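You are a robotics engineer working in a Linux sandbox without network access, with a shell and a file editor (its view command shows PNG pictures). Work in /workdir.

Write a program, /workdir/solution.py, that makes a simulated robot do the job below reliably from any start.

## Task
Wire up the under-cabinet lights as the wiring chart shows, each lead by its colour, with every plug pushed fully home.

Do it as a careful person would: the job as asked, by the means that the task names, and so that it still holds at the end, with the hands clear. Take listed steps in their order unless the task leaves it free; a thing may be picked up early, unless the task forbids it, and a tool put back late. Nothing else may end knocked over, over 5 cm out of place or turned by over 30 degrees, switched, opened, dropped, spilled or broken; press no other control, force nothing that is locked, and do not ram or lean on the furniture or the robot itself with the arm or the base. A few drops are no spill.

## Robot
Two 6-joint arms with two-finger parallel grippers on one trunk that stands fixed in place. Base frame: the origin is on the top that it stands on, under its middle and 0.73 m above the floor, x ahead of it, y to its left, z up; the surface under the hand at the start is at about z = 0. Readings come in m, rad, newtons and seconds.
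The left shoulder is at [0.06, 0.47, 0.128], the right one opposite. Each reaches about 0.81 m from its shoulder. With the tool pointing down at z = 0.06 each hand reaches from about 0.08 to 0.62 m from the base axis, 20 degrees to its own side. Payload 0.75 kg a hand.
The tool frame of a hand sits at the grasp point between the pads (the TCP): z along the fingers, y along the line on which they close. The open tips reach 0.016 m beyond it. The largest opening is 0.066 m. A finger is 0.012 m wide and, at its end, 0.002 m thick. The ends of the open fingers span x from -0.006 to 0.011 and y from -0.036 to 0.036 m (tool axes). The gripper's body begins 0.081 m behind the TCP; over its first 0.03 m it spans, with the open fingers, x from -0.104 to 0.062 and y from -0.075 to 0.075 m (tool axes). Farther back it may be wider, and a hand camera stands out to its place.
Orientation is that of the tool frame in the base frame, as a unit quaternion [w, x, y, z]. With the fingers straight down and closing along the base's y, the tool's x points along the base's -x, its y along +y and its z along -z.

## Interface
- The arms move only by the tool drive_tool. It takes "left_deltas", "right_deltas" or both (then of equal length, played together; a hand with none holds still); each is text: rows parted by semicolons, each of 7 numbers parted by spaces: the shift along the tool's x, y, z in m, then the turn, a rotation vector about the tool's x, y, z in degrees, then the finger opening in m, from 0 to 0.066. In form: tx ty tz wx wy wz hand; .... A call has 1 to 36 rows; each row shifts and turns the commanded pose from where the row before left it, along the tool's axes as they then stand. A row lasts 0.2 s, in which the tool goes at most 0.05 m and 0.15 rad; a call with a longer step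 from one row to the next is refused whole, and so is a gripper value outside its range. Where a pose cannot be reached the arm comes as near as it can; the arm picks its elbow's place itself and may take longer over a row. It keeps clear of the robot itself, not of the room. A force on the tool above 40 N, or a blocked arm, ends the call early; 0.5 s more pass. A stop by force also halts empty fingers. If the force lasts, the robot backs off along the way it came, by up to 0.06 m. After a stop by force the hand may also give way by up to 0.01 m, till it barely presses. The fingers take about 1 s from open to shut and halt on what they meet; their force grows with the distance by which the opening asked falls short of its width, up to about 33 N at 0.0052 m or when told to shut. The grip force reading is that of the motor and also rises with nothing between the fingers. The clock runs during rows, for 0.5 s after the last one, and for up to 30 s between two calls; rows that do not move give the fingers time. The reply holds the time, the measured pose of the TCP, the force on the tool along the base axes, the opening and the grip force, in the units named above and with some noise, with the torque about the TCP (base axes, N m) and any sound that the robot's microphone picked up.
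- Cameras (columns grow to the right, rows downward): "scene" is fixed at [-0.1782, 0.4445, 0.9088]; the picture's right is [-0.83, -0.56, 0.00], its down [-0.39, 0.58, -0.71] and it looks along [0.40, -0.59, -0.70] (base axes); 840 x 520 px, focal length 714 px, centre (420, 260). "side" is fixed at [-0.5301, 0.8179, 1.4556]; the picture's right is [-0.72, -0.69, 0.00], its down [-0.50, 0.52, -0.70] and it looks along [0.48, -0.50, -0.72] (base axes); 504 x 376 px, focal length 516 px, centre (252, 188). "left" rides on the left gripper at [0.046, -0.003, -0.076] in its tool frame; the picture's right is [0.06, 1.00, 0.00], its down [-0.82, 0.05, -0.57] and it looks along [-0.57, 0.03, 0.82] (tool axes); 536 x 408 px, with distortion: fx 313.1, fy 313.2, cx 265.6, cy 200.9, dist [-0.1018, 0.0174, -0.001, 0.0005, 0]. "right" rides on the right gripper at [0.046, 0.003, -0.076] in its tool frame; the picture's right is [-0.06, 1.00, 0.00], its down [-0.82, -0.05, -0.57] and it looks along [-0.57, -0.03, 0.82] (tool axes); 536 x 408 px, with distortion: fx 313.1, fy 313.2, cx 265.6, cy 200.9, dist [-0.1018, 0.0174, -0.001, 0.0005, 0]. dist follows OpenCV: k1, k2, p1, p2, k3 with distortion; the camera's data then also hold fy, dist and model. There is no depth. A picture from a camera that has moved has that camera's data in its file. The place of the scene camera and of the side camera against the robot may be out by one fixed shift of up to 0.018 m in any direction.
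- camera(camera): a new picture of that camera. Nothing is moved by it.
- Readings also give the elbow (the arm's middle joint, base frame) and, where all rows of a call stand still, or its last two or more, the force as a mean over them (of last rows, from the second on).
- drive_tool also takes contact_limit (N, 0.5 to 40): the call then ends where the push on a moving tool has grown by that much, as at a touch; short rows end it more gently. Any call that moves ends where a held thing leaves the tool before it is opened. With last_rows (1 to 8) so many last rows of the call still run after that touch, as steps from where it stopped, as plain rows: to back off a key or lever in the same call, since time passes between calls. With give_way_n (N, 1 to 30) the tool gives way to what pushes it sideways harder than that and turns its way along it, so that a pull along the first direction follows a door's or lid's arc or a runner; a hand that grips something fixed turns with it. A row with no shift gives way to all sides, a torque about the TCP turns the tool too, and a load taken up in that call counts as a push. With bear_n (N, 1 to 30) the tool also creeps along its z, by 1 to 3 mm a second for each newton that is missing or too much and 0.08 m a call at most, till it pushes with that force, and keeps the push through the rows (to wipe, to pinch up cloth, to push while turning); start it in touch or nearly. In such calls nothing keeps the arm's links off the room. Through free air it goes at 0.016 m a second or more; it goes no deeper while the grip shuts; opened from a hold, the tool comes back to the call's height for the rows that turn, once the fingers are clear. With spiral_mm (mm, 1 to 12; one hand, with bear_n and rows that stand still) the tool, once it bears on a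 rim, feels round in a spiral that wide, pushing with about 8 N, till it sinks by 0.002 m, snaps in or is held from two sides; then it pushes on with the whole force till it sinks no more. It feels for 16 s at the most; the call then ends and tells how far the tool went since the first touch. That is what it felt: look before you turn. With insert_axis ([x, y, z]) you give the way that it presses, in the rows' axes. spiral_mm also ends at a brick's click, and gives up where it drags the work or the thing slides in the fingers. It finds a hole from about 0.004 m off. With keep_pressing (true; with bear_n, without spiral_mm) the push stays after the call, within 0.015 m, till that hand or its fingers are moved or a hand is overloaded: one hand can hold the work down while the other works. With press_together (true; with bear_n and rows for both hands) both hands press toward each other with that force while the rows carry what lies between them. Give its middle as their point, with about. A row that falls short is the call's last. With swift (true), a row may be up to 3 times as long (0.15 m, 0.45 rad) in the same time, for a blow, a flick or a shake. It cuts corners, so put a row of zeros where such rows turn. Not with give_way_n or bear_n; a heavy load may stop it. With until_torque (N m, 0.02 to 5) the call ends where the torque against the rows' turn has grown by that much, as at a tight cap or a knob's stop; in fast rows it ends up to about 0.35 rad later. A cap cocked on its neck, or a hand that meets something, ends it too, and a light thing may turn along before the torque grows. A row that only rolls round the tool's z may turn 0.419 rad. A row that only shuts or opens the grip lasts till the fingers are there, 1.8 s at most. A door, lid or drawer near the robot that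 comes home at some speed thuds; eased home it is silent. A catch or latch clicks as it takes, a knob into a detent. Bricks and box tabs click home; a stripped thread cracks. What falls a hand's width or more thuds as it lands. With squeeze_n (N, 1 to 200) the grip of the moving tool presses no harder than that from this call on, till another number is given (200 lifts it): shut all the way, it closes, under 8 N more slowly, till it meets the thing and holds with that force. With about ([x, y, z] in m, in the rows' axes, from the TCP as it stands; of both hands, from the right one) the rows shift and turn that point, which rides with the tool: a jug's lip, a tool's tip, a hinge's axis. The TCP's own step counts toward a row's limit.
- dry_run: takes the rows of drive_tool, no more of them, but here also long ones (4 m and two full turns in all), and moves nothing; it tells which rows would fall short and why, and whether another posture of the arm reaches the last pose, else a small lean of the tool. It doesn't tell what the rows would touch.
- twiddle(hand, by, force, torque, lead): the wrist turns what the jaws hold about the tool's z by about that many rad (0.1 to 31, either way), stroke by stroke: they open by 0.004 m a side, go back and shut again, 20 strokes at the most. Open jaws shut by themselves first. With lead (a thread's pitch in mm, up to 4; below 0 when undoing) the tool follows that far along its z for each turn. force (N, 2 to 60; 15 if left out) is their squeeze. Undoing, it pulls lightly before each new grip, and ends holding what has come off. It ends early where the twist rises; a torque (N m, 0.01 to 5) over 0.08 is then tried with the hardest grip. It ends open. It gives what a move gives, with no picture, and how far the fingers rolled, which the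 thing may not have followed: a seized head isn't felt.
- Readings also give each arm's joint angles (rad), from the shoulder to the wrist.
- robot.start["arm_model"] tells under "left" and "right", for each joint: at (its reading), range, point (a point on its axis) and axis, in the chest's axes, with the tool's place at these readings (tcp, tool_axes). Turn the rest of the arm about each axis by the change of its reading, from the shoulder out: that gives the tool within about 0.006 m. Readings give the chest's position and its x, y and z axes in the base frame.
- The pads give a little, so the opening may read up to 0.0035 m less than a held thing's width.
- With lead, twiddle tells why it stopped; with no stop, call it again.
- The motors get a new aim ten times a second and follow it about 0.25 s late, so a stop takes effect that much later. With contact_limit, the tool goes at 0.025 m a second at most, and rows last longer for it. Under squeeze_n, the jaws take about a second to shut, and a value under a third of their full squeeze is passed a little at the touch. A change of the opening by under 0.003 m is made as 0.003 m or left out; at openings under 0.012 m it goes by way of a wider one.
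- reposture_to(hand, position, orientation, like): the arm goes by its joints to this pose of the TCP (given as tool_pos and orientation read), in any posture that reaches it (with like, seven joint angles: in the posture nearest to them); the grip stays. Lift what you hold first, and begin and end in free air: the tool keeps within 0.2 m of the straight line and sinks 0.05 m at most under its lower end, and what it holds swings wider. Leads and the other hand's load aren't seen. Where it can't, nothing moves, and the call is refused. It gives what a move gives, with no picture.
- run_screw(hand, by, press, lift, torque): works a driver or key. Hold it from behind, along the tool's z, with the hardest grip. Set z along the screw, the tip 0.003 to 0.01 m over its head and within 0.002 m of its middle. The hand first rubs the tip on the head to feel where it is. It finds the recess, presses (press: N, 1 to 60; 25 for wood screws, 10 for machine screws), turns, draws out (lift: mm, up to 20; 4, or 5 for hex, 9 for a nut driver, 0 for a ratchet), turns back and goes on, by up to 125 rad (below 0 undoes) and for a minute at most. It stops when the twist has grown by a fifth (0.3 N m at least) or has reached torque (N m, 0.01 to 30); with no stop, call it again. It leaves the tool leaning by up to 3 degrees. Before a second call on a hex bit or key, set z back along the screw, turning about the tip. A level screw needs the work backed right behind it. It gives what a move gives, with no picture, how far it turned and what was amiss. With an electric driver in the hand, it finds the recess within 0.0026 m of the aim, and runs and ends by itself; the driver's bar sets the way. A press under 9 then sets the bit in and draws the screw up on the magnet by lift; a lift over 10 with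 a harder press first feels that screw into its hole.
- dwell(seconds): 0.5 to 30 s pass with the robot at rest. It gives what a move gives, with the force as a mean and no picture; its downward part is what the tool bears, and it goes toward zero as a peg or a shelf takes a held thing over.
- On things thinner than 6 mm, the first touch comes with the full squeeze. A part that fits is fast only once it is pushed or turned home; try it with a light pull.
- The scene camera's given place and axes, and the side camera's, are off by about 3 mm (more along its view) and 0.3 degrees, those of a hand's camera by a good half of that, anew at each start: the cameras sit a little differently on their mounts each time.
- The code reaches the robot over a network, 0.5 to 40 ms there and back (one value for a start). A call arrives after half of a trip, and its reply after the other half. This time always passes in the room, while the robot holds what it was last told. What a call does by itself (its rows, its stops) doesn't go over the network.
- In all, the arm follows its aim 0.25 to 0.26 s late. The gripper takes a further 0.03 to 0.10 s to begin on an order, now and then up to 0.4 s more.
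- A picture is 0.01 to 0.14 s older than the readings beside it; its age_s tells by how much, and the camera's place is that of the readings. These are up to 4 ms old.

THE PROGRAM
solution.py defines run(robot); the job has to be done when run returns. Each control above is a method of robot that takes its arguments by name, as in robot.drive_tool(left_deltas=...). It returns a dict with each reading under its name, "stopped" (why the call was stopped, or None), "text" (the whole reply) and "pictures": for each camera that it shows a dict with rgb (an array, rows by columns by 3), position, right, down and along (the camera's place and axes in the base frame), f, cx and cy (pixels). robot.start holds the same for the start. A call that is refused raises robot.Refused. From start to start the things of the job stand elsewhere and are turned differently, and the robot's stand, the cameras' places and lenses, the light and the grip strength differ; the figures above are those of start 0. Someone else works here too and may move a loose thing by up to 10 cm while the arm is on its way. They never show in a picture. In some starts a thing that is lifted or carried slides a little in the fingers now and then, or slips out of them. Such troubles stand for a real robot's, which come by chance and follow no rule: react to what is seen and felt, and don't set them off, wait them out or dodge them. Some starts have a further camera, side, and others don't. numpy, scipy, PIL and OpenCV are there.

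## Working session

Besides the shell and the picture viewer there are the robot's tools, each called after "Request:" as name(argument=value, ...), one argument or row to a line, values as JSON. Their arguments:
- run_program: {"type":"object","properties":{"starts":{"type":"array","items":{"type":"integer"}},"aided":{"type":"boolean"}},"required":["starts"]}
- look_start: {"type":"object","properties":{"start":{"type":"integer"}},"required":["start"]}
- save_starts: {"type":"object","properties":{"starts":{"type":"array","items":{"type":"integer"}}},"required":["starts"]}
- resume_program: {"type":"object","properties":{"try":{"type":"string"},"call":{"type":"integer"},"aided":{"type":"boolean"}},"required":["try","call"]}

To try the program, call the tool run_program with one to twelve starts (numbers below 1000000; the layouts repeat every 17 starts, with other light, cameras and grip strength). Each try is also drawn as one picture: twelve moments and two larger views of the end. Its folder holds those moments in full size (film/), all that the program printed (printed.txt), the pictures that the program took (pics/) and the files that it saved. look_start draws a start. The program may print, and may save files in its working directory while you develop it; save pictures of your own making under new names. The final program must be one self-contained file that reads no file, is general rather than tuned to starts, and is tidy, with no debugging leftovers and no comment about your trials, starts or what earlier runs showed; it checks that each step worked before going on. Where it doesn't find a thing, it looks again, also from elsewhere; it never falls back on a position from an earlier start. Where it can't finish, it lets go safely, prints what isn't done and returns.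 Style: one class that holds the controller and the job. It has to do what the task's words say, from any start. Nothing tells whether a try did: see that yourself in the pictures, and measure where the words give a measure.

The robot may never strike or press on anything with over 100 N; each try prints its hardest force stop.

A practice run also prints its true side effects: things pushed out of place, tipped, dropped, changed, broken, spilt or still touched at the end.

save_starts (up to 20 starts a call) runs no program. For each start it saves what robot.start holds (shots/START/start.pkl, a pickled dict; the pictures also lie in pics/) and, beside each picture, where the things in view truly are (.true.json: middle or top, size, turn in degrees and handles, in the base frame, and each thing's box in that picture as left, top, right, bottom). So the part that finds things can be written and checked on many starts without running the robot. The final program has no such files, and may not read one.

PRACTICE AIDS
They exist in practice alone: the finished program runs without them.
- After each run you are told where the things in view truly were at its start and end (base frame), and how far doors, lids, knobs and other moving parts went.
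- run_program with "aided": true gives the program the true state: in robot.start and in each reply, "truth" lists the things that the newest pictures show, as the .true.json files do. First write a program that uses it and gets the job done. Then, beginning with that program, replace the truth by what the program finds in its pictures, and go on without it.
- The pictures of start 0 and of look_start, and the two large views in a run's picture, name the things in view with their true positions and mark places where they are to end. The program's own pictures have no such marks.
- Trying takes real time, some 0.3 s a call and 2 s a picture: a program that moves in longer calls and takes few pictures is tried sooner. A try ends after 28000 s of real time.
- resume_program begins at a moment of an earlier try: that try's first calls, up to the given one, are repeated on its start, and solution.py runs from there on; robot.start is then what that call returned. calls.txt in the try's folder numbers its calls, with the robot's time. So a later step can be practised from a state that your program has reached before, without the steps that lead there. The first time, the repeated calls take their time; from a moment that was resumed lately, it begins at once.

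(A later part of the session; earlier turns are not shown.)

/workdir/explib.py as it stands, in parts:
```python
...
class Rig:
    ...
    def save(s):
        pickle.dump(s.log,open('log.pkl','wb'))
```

```bash
cd /workdir && sed -n 1455,1700p solution.py
```

```text
                self.failures.pop()
                end = way.end
        finally:
            if arm.gap > CABLE_GAP:
                self.move(arm, raised(end, 0.03), raised(end, 0.019), step=0.016)
                self.feel_down(arm, end, 0.009)
        self.release(arm)
        self.grip(arm, OPEN)
        return True

    def lift_out(self, colours):
        """Bring a loose plug that cannot be made out into the open."""
        plug = self.hidden_plug(colours)
        self.setbacks[plug.colour] += 1
        if not self.shift_clear(plug):
            raise RuntimeError("a hidden plug cannot be lifted out")

    def measure_lying(self, arm, plug, first):
        """Correct a loose plug's pose from a new picture; at first it may be far off, or propped up."""
        view = self.look(arm)
        seen = inv(view.pose) @ plug.pose
        result = fit_plug(view, seen, plug.colour, LYING_SPREAD, (8, 4, 2))
        if first or result.share < 0.6:
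            result = fit_plug(view, seen, plug.colour, LYING_SPREAD, (20, 14, 10, 6, 4, 2))
            propped = fit_plug(view, seen, plug.colour, PROPPED_SPREAD, (12, 8, 5, 3, 2), PROPPED)
            if propped.share > 0.7 and propped.merit > result.merit + 3:
                result = propped
        if result.share < 0.45 or result.support < 25:
            raise RuntimeError("the %s plug is not under the hand" % plug.colour)
        plug.pose = plug.pose @ twist(result.state)
        ray = plug.pose[:3, 3] - view.pose[:3, 3]
        plug.pose = shifted(plug.pose, ray / ray[2] * max(-0.001 - apply(plug.pose, PLUG_PARTS[0])[:, 2].min(), 0))

    def close_on(self, arm, plug, hold):
        """Shut the fingers on a plug and nothing else, and note where it must then sit in them."""
        self.grip(arm, 0)
        if arm.gap < PLUG_GAP:
            raise RuntimeError("the fingers have missed the %s plug" % plug.colour)
        self.widths.append(arm.gap)
        if arm.gap > min(np.median(self.widths) + 0.00035, WIDE_GAP):
            raise RuntimeError("the fingers hold more than the %s plug" % plug.colour)
        miss = untwist(hold @ inv(self.tool(arm)) @ upright(plug.pose)) * [1, 0, 1, 0, 1, 0]
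        arm.held = Record(colour=plug.colour, gripped=inv(hold) @ twist(miss), pose=inv(hold) @ twist(miss))

    def pick(self, arm, plug, socket, way):
        """Take a loose plug from the sides, and lift it."""
        self.travel(arm, withdrawn(way.start, 0.045), 0.04)
        self.measure_lying(arm, plug, True)
        way = self.way_to_socket(plug, socket, [arm.name])
        if way.arm is None:
            raise RuntimeError("the %s plug cannot be reached" % plug.colour)
        for _ in range(3):
            self.move(arm, withdrawn(astride(plug.pose, way.hold), 0.02), opening=NARROW, step=0.01)
            self.measure_lying(arm, plug, False)
            if np.linalg.norm((withdrawn(astride(plug.pose, way.hold), 0.02) - self.tool(arm))[:3, 3]) < 0.003:
                break
        self.settle(arm, astride(plug.pose, way.hold), 0.002)
        self.close_on(arm, plug, way.hold)
        self.draw_back(arm, plug)
        self.move(arm, withdrawn(self.tool(arm), 0.035), step=0.01)
        self.look_at_held(arm)

    def draw_back(self, arm, plug):
        """Slide a plug that has just been gripped out from under a seated plug or a cable, so as not to lift these."""
        tip, tool = apply(plug.pose, TIP), self.tool(arm)
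        if any(abs(SOCKETS[other][1] - tip[1]) < 0.03 for other in self.filled) and tip[0] > -0.045:
            self.move(arm, shifted(tool, [-0.045 - tip[0], 0, 0.004]), step=0.01, free=False)
        elif overlaid(self.table, plug):
            clear = shifted(tool, np.r_[-0.03 * plug.pose[:2, 0], 0.002])
            if passes([clear, withdrawn(clear, 0.035)], self.fixtures()) and self.strain(arm, clear) < np.inf:
                self.move(arm, clear, step=0.008, free=False)

    def look_at_held(self, arm):
        """Check that the plug is still well in the fingers, and see where it is."""
        if arm.gap < PLUG_GAP:
            raise RuntimeError("the %s plug has slipped out of the fingers" % arm.held.colour)
        self.look(arm)
        if arm.gap > WIDE_GAP or not 3 < np.degrees(np.arcsin(arm.held.pose[2, 0])) < 50:
            raise RuntimeError("the %s plug has turned in the fingers" % arm.held.colour)

    def carry(self, arm, target):
        """Take the held plug forward and then along the rail, to above the target; tells whether it got there."""
        plug = self.tool(arm) @ arm.held.pose
        ahead = pose(target[:3, :3], (max(plug[0, 3], target[0, 3]), plug[1, 3], 0))
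        start, corner, end = (pose(each[:3, :3], (min(each[0, 3], -0.055), each[1, 3], 0.055)) @ inv(arm.held.pose)
                              for each in (plug, ahead, target))
        if self.strain(arm, corner) == 0 and passes([start, corner, end], SURROUNDINGS):
            return self.haul(arm, start, corner, end)
        return self.haul(arm, start, end)

    def release(self, arm):
        arm.held = None
        self.grip(arm, float(np.clip(arm.gap + 0.013, NARROW, OPEN)))
        self.move(arm, withdrawn(self.tool(arm), 0.045), step=0.012)

    def tip(self, arm, socket):
        """Where the held plug's pin ends, from the socket's mouth."""
        return apply(self.tool(arm) @ arm.held.pose, TIP) - SOCKETS[socket]

    def holding(self, arm, socket, depth, aside):
        """The hand's pose with the held plug's pin that deep in the socket."""
        return shifted(seated(socket, depth), np.r_[0, aside]) @ inv(arm.held.pose)

    def pressing(self, arm, tool, force):
        """The command with which the hand, at that pose, slides on and pushes straight toward the rail."""
        pin = apply(arm.held.pose, TIP)
        joints = self.joints_for(arm, tool)
        lag = arm.sag + FRICTION * np.sign(self.joints_for(arm, shifted(tool, (0.002, 0, 0))) - joints)
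        lever = jacobian(lambda at: apply(self.base(arm.state) @ forward(arm.chain, at + arm.state[OFFSET]), pin),
                         joints)[0]
        strain = force * lever / STIFFNESS
        while True:
            command = forward(arm.chain, joints + lag + strain)
            if np.linalg.norm((command - arm.read)[:3, 3]) < REACH_BEYOND or np.abs(strain).max() < 0.001:
                return command
            strain[np.abs(strain).argmax()] *= 0.97

    def line_up(self, arm, socket, aside):
        """Bring the pin to just before the socket's mouth; tells whether it is there."""
        for depth, tolerance in ((-0.02, 0.01), (-0.009, 0.003), (-0.003, 0.0012)):
            for _ in range(6):
                self.move(arm, self.holding(arm, socket, depth, aside), step=-0.7 * depth + 0.002)
                self.look_at_held(arm)
                miss = np.linalg.norm(self.tip(arm, socket)[1:] - aside)
                if miss < tolerance:
                    break
        return miss < 0.004

    def note_snap(self, arm):
        """A snap was heard: the held plug has gone home."""
        for socket in CHART[arm.held.colour]:
            if np.linalg.norm(self.tip(arm, socket)) < 0.025:
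                for known in (self.filled, self.snapped, self.home):
                    known.add(socket)

    def note_empty(self, socket):
        for known in (self.filled, self.snapped, self.home):
            known.discard(socket)
        self.pushes[socket].clear()

    def push(self, arm, socket, aside=(0, 0)):
        """Push harder and harder, rocking the plug, till it misses or slides, or once more after it has snapped."""
        trim, first_held = np.zeros(3), arm.held.pose
        for force in range(4, 34, 3):
            snapped = socket in self.home
            tool = self.holding(arm, socket, min(self.tip(arm, socket)[0] + 0.001, PIN_LENGTH), aside)
            stopped = self.drive(arm, [self.pressing(arm, swung(tool, SOCKETS[socket], trim + rock), force)
                                       for rock in ROCKING])
            if snapped or stopped or arm.gap < PLUG_GAP:
                break
            self.look(arm)
            tip = self.tip(arm, socket)
            if socket not in self.filled and (np.linalg.norm(tip[1:]) > 0.0045 or tip[0] < 0.003 and force >= 7):
                break
            if force >= 7:
                self.filled.add(socket)
            if (inv(first_held) @ arm.held.pose)[0, 3] < -0.003:
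                break
            trim = np.clip(trim - 0.6 * untwist(self.tool(arm) @ arm.held.pose)[3:], -0.06, 0.06)
        if not stopped:
            self.drive(arm, [self.pressing(arm, self.tool(arm), less) for less in np.linspace(force, -2, 8)[1:]])

    def plug_in(self, arm, socket):
        """Try the held plug in its socket, a little to the sides too, till its pin goes in."""
        for aside in 0.0012 * np.array([(0, 0), (0, 0), (0, 1), (0, -1), (1, 0), (-1, 0)]):
            if self.line_up(arm, socket, aside):
                self.move(arm, self.holding(arm, socket, 0.004, aside), step=0.002, free=False)
                self.look_at_held(arm)
                self.push(arm, socket, aside)
                if socket in self.filled:
                    return
            self.move(arm, shifted(self.tool(arm), [-0.045 - self.tip(arm, socket)[0], 0, 0]), step=0.006, free=False)
            self.look_at_held(arm)
        raise RuntimeError("the pin does not find the socket '%s'" % socket)

    def check_socket(self, arm, socket):
        """Note what a new picture shows of a socket; gives the pose of the plug in it, if one is seen."""
        view = self.look(arm)
        seen = inv(view.pose)
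        result = fit_plug(view, seen @ seated(socket), LEAD_FOR[socket], SEATED_SPREAD, (6, 4, 2),
                          [np.r_[short, np.zeros(5)] for short in (0, -0.003, -0.006)])
        if result.share < 0.9 and match_socket(view, seen, SOCKETS[socket], 4) is not None:
            self.note_empty(socket)
            return None
        if result.share < 0.6 or result.support < 40:
            return None
        if result.state[0] > -0.0007 and (socket in self.snapped or len(self.pushes[socket]) > 2):
            self.home.add(socket)
        elif result.state[0] < (-0.001 if result.share > 0.9 else -0.0015):
            self.home.discard(socket)
        return seated(socket) @ twist(result.state)

    def press_home(self, socket):
        """Take a new grip on a plug that is part of the way in, and push it again."""
        plug = Record(colour=LEAD_FOR[socket], pose=seated(socket, 0.006), clutter=NO_CLUTTER)
        way = self.way_to_socket(plug, socket)
        self.pushes[socket].append(way.arm and way.arm.name)
        if way.arm is None:
            raise RuntimeError("the plug in '%s' cannot be reached" % socket)
        arm = self.use(way.arm.name)
        self.travel(arm, withdrawn(way.start, 0.045), NARROW)
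        for by in (0.02, 0.02, 0):
            measured = self.check_socket(arm, socket)
            if socket in self.home or socket not in self.filled:
                return
            plug.pose = plug.pose if measured is None else measured
            self.settle(arm, withdrawn(astride(plug.pose, way.hold), by), 0.002)
        try:
            self.close_on(arm, plug, way.hold)
        finally:
            if arm.gap < PLUG_GAP and measured is None:
                self.note_empty(socket)
        self.look(arm)
        if measured is not None and apart(measured, seated(socket)) > 0.0015 and len(self.pushes[socket]) > MOST_PUSHES:
            self.pull_out(arm, socket)
        else:
            self.push(arm, socket)
            self.release(arm)
            self.check_socket(arm, socket)

    def pull_out(self, arm, socket):
        """Unplug a plug that will not go home and lay it down, which frees a cable that is pinched behind it."""
        self.tugged = True
        for by in (0.02, 0.035, 0.05):
            self.move(arm, shifted(self.tool(arm), [-by, 0, 0]), step=0.006, free=False)
            if arm.gap < PLUG_GAP or self.tip(arm, socket)[0] < 0:
                break
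        self.look_at_held(arm)
        if self.tip(arm, socket)[0] < 0:
            self.note_empty(socket)
        self.let_go()

    def put_down(self, arm):
        """Lay the held plug on a free spot near where it is."""
        plug = self.tool(arm) @ arm.held.pose
        if plug[0, 3] > -0.045:
            self.move(arm, shifted(self.tool(arm), [-0.05 - plug[0, 3], 0, 0]), step=0.006, free=False)
        spots = [lying(min(plug[0, 3], -0.085) - back, plug[1, 3] + side, heading(plug))
                 for back, side in product((0, 0.025, 0.05), (0, -0.025, 0.025))]
        self.carry(arm, min(spots, key=lambda spot: apart(spot, plug)
                            + cover(self.table.taken, spot, (-0.03, 0.025), (-0.02, 0.02))))
        plug = self.tool(arm) @ arm.held.pose
        spot = lying(*plug[:2, 3], heading(plug))
        self.failures.append(spot)
        for height in (0.015, 0.003):
            self.move(arm, raised(spot, height) @ inv(arm.held.pose), step=0.01, free=height > 0.01)
```

```bash
cd /workdir && python3 - <<'E'
import glob,os
from PIL import Image, ImageDraw
for s in (1035,1029):
    d=f'runs/036_start{s}'
    calls=[l.split() for l in open(d+'/calls.txt')]
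    cams=[c for c in calls if c[3]=='camera']
    pics=sorted([p for p in glob.glob(d+'/pics/*.png') if not os.path.basename(p).startswith('000')], key=lambda p:int(os.path.basename(p).split('_')[0]))
    reps=[c for c in calls if c[3].startswith('reposture')]
    print(s,len(cams),len(pics),'repostures',reps)
    if len(cams)!=len(pics): continue
    rows=[]
    for r in reps[:2]:
        k=max(i for i,c in enumerate(cams) if int(c[0])<int(r[0]))
        rows.append(range(k-2,k+2))
    im=Image.new('RGB',(4*402,306*len(rows)))
    for j,row in enumerate(rows):
        for i,k in enumerate(row):
            t=Image.open(pics[k]).convert('RGB').resize((402,306))
            ImageDraw.Draw(t).text((4,4),f'call {cams[k][0]} {cams[k][1]}s',fill=(255,0,255))
            im.paste(t,(402*i,306*j))
    im.save(f'/tmp/stop_{s}.png')
E
```

```text
1035 235 235 repostures [['224', '368.3', 's', 'reposture_to']]
1029 201 201 repostures [['75', '112.9', 's', 'reposture_to']]
```

View /tmp/stop_1035.png

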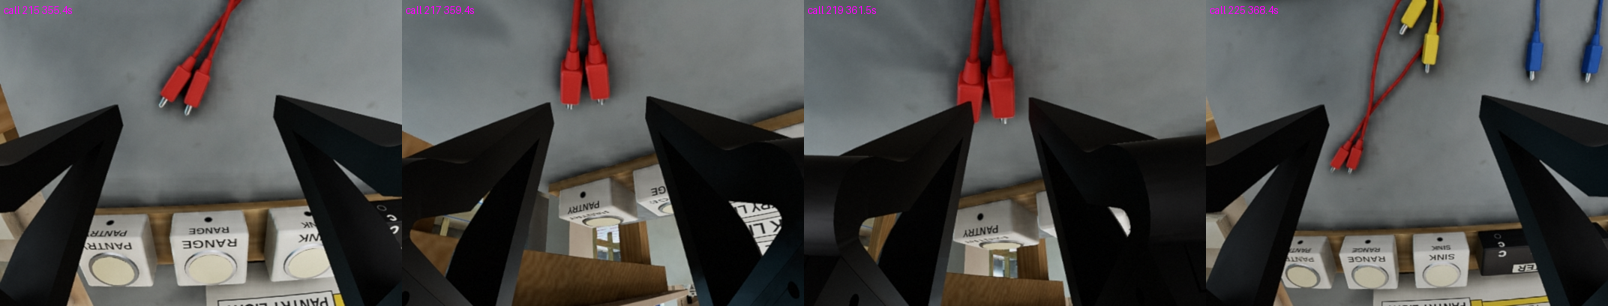

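View /tmp/stop_1029.png

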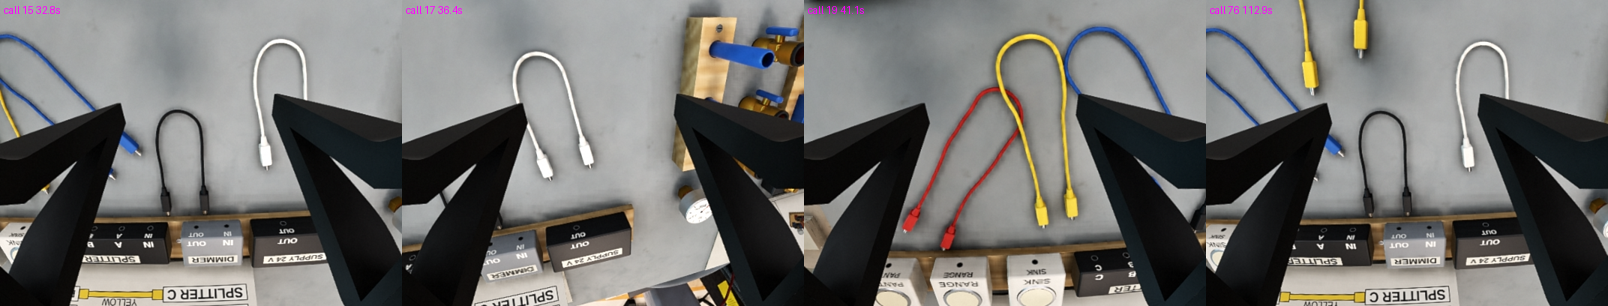

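```bash
cd /workdir && sed -n 58,80p runs/036_start1029/calls.txt | tr '\n' ';'; echo; sed -n 1002,1058p solution.py; sed -n 1419,1464p solution.py
```

```text
58 86.3 s drive_tool;59 87.6 s drive_tool;60 89.0 s drive_tool;61 90.3 s drive_tool;62 91.6 s drive_tool;63 92.9 s drive_tool;64 94.2 s drive_tool;65 99.2 s drive_tool;66 100.7 s drive_tool;67 101.7 s drive_tool;68 102.6 s drive_tool;69 103.5 s drive_tool;70 104.8 s drive_tool;71 106.3 s drive_tool;72 107.9 s drive_tool;73 108.8 s drive_tool;74 112.1 s drive_tool;75 112.9 s reposture_to;76 112.9 s camera;77 117.9 s drive_tool;78 117.9 s camera;79 122.7 s drive_tool;80 122.7 s camera;
    def follow(self, arm, path, opening=None, free=True):
        """Go along a path, each joint's command leading it by what its sag and friction take."""
        path = path[1:-1] + self.route(arm, path[-2], path[-1], 0.012)
        passed = backward(arm.chain, arm.read)
        sides = np.clip((backward(arm.chain, arm.command) - passed - arm.sag) / FRICTION, -1, 1)
        commands = []
        for target in path:
            joints = backward(arm.chain, target)
            moving = np.abs(joints - passed) > 0.001
            sides, passed = np.where(moving, np.sign(joints - passed), sides), np.where(moving, joints, passed)
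            commands.append(forward(arm.chain, joints + arm.sag + sides * FRICTION))
        stopped = self.drive(arm, commands + commands[-1:], opening)
        if stopped:
            raise RuntimeError(stopped)
        if free:
            short = np.clip(joints - backward(arm.chain, arm.read), -0.015, 0.015)
            arm.sag = np.clip(arm.sag + 0.6 * short, -0.035, 0.035)

    def move(self, arm, *tools, opening=None, step=0.04, free=True):
        self.follow(arm, self.path_through(arm, tools, step), opening, free)

    def settle(self, arm, tool, tolerance):
        """Move gently to a pose, and again while the hand is off it by more than the tolerance."""
        for _ in range(3):
            self.move(arm, tool, step=0.008)
            if np.linalg.norm((self.tool(arm) - tool)[:3, 3]) < tolerance:
                break

    def haul(self, arm, *tools):
        """Move a held lead in short stretches, giving way if it catches; tells whether it got there."""
        path = self.path_through(arm, tools, 0.02 if self.filled else 0.035)
        for stretch in range(1, len(path)):
            self.follow(arm, [arm.read, path[stretch]])
            if arm.gap < CABLE_GAP:
                raise RuntimeError("the lead has slipped out of the fingers")
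            lag = backward(arm.chain, arm.command) - arm.joints
            if abs(lag[0]) > SNAG_LAG or np.linalg.norm(arm.force) > SNAG_FORCE:
                arm.sag[0], self.tugged = 0, True
                self.follow(arm, [arm.read, path[max(stretch - 3, 0)]], free=False)
                return False
        return True

    def grip(self, arm, opening):
        return self.drive(arm, [arm.command] * 2, opening)

    def travel(self, arm, goal, opening=None):
        """Take the empty hand to a pose, high enough to pass over the devices and the leads."""
        if arm.adrift and self.tool(arm)[2, 3] > 0.055:
            # A cable that has caught round a finger falls off when the hand opens at rest.
            self.grip(arm, OPEN)
        ends = [withdrawn(tool, 0.09 - tool[2, 3]) for tool in (self.tool(arm), goal) if tool[2, 3] < 0.08]
        self.move(arm, *ends, goal, opening=opening)
        if arm.adrift and goal[2, 3] > 0.1:
            self.restate_command(arm)

    def park(self, arm):
        self.travel(arm, self.base(arm.state) @ arm.rest, OPEN)
    def feel_down(self, arm, tool, lowest):
        """Lower the hand toward a pose on the table, till it touches or is only that high over the pose."""
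        self.move(arm, raised(tool, 0.0135), step=0.002)
        free = arm.force[2]
        for height in np.arange(0.012, lowest - 0.001, -0.0015):
            self.move(arm, raised(tool, height), free=False)
            if arm.force[2] > free + 6:
                break
        if arm.force[2] > free + 12:
            self.move(arm, raised(tool, height + 0.001), free=False)

    def pinch_cable(self, arm, tool):
        """Shut the fingers on a cable: down at the table, or else higher up, where it may arch."""
        self.travel(arm, withdrawn(tool, 0.04), 0.03)
        for lowest in (-0.0045, -0.0075, 0.012):
            self.settle(arm, raised(tool, 0.019), 0.003)
            self.feel_down(arm, tool, lowest)
            if not self.grip(arm, 0) and arm.gap > CABLE_GAP:
                return
            self.move(arm, raised(tool, 0.025), step=0.008)
            self.grip(arm, 0.03)
        raise RuntimeError("the fingers have missed the cable")

    def shift_clear(self, *plugs):
        """Lift a plug to a free place by its cable, or both by the lead's middle; tells whether there was a way."""
        ideal = LEAD_LENGTH[plugs[0].colour] / 2 if len(plugs) == 2 else 0.06
        ways = (self.way_to_shift(ends, self.follow_cable(ends[0], ideal + 0.05), ideal)
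                for ends in permutations(plugs))
        way = next(filter(None, ways), None)
        if way is None:
            return False
        arm, end = self.use(way.arm.name), way.start
        self.failures.append(way.start)
        self.pinch_cable(arm, way.start)
        try:
            if self.haul(arm, *way.up):
                self.failures.pop()
                end = way.end
        finally:
            if arm.gap > CABLE_GAP:
                self.move(arm, raised(end, 0.03), raised(end, 0.019), step=0.016)
                self.feel_down(arm, end, 0.009)
        self.release(arm)
        self.grip(arm, OPEN)
        return True
```

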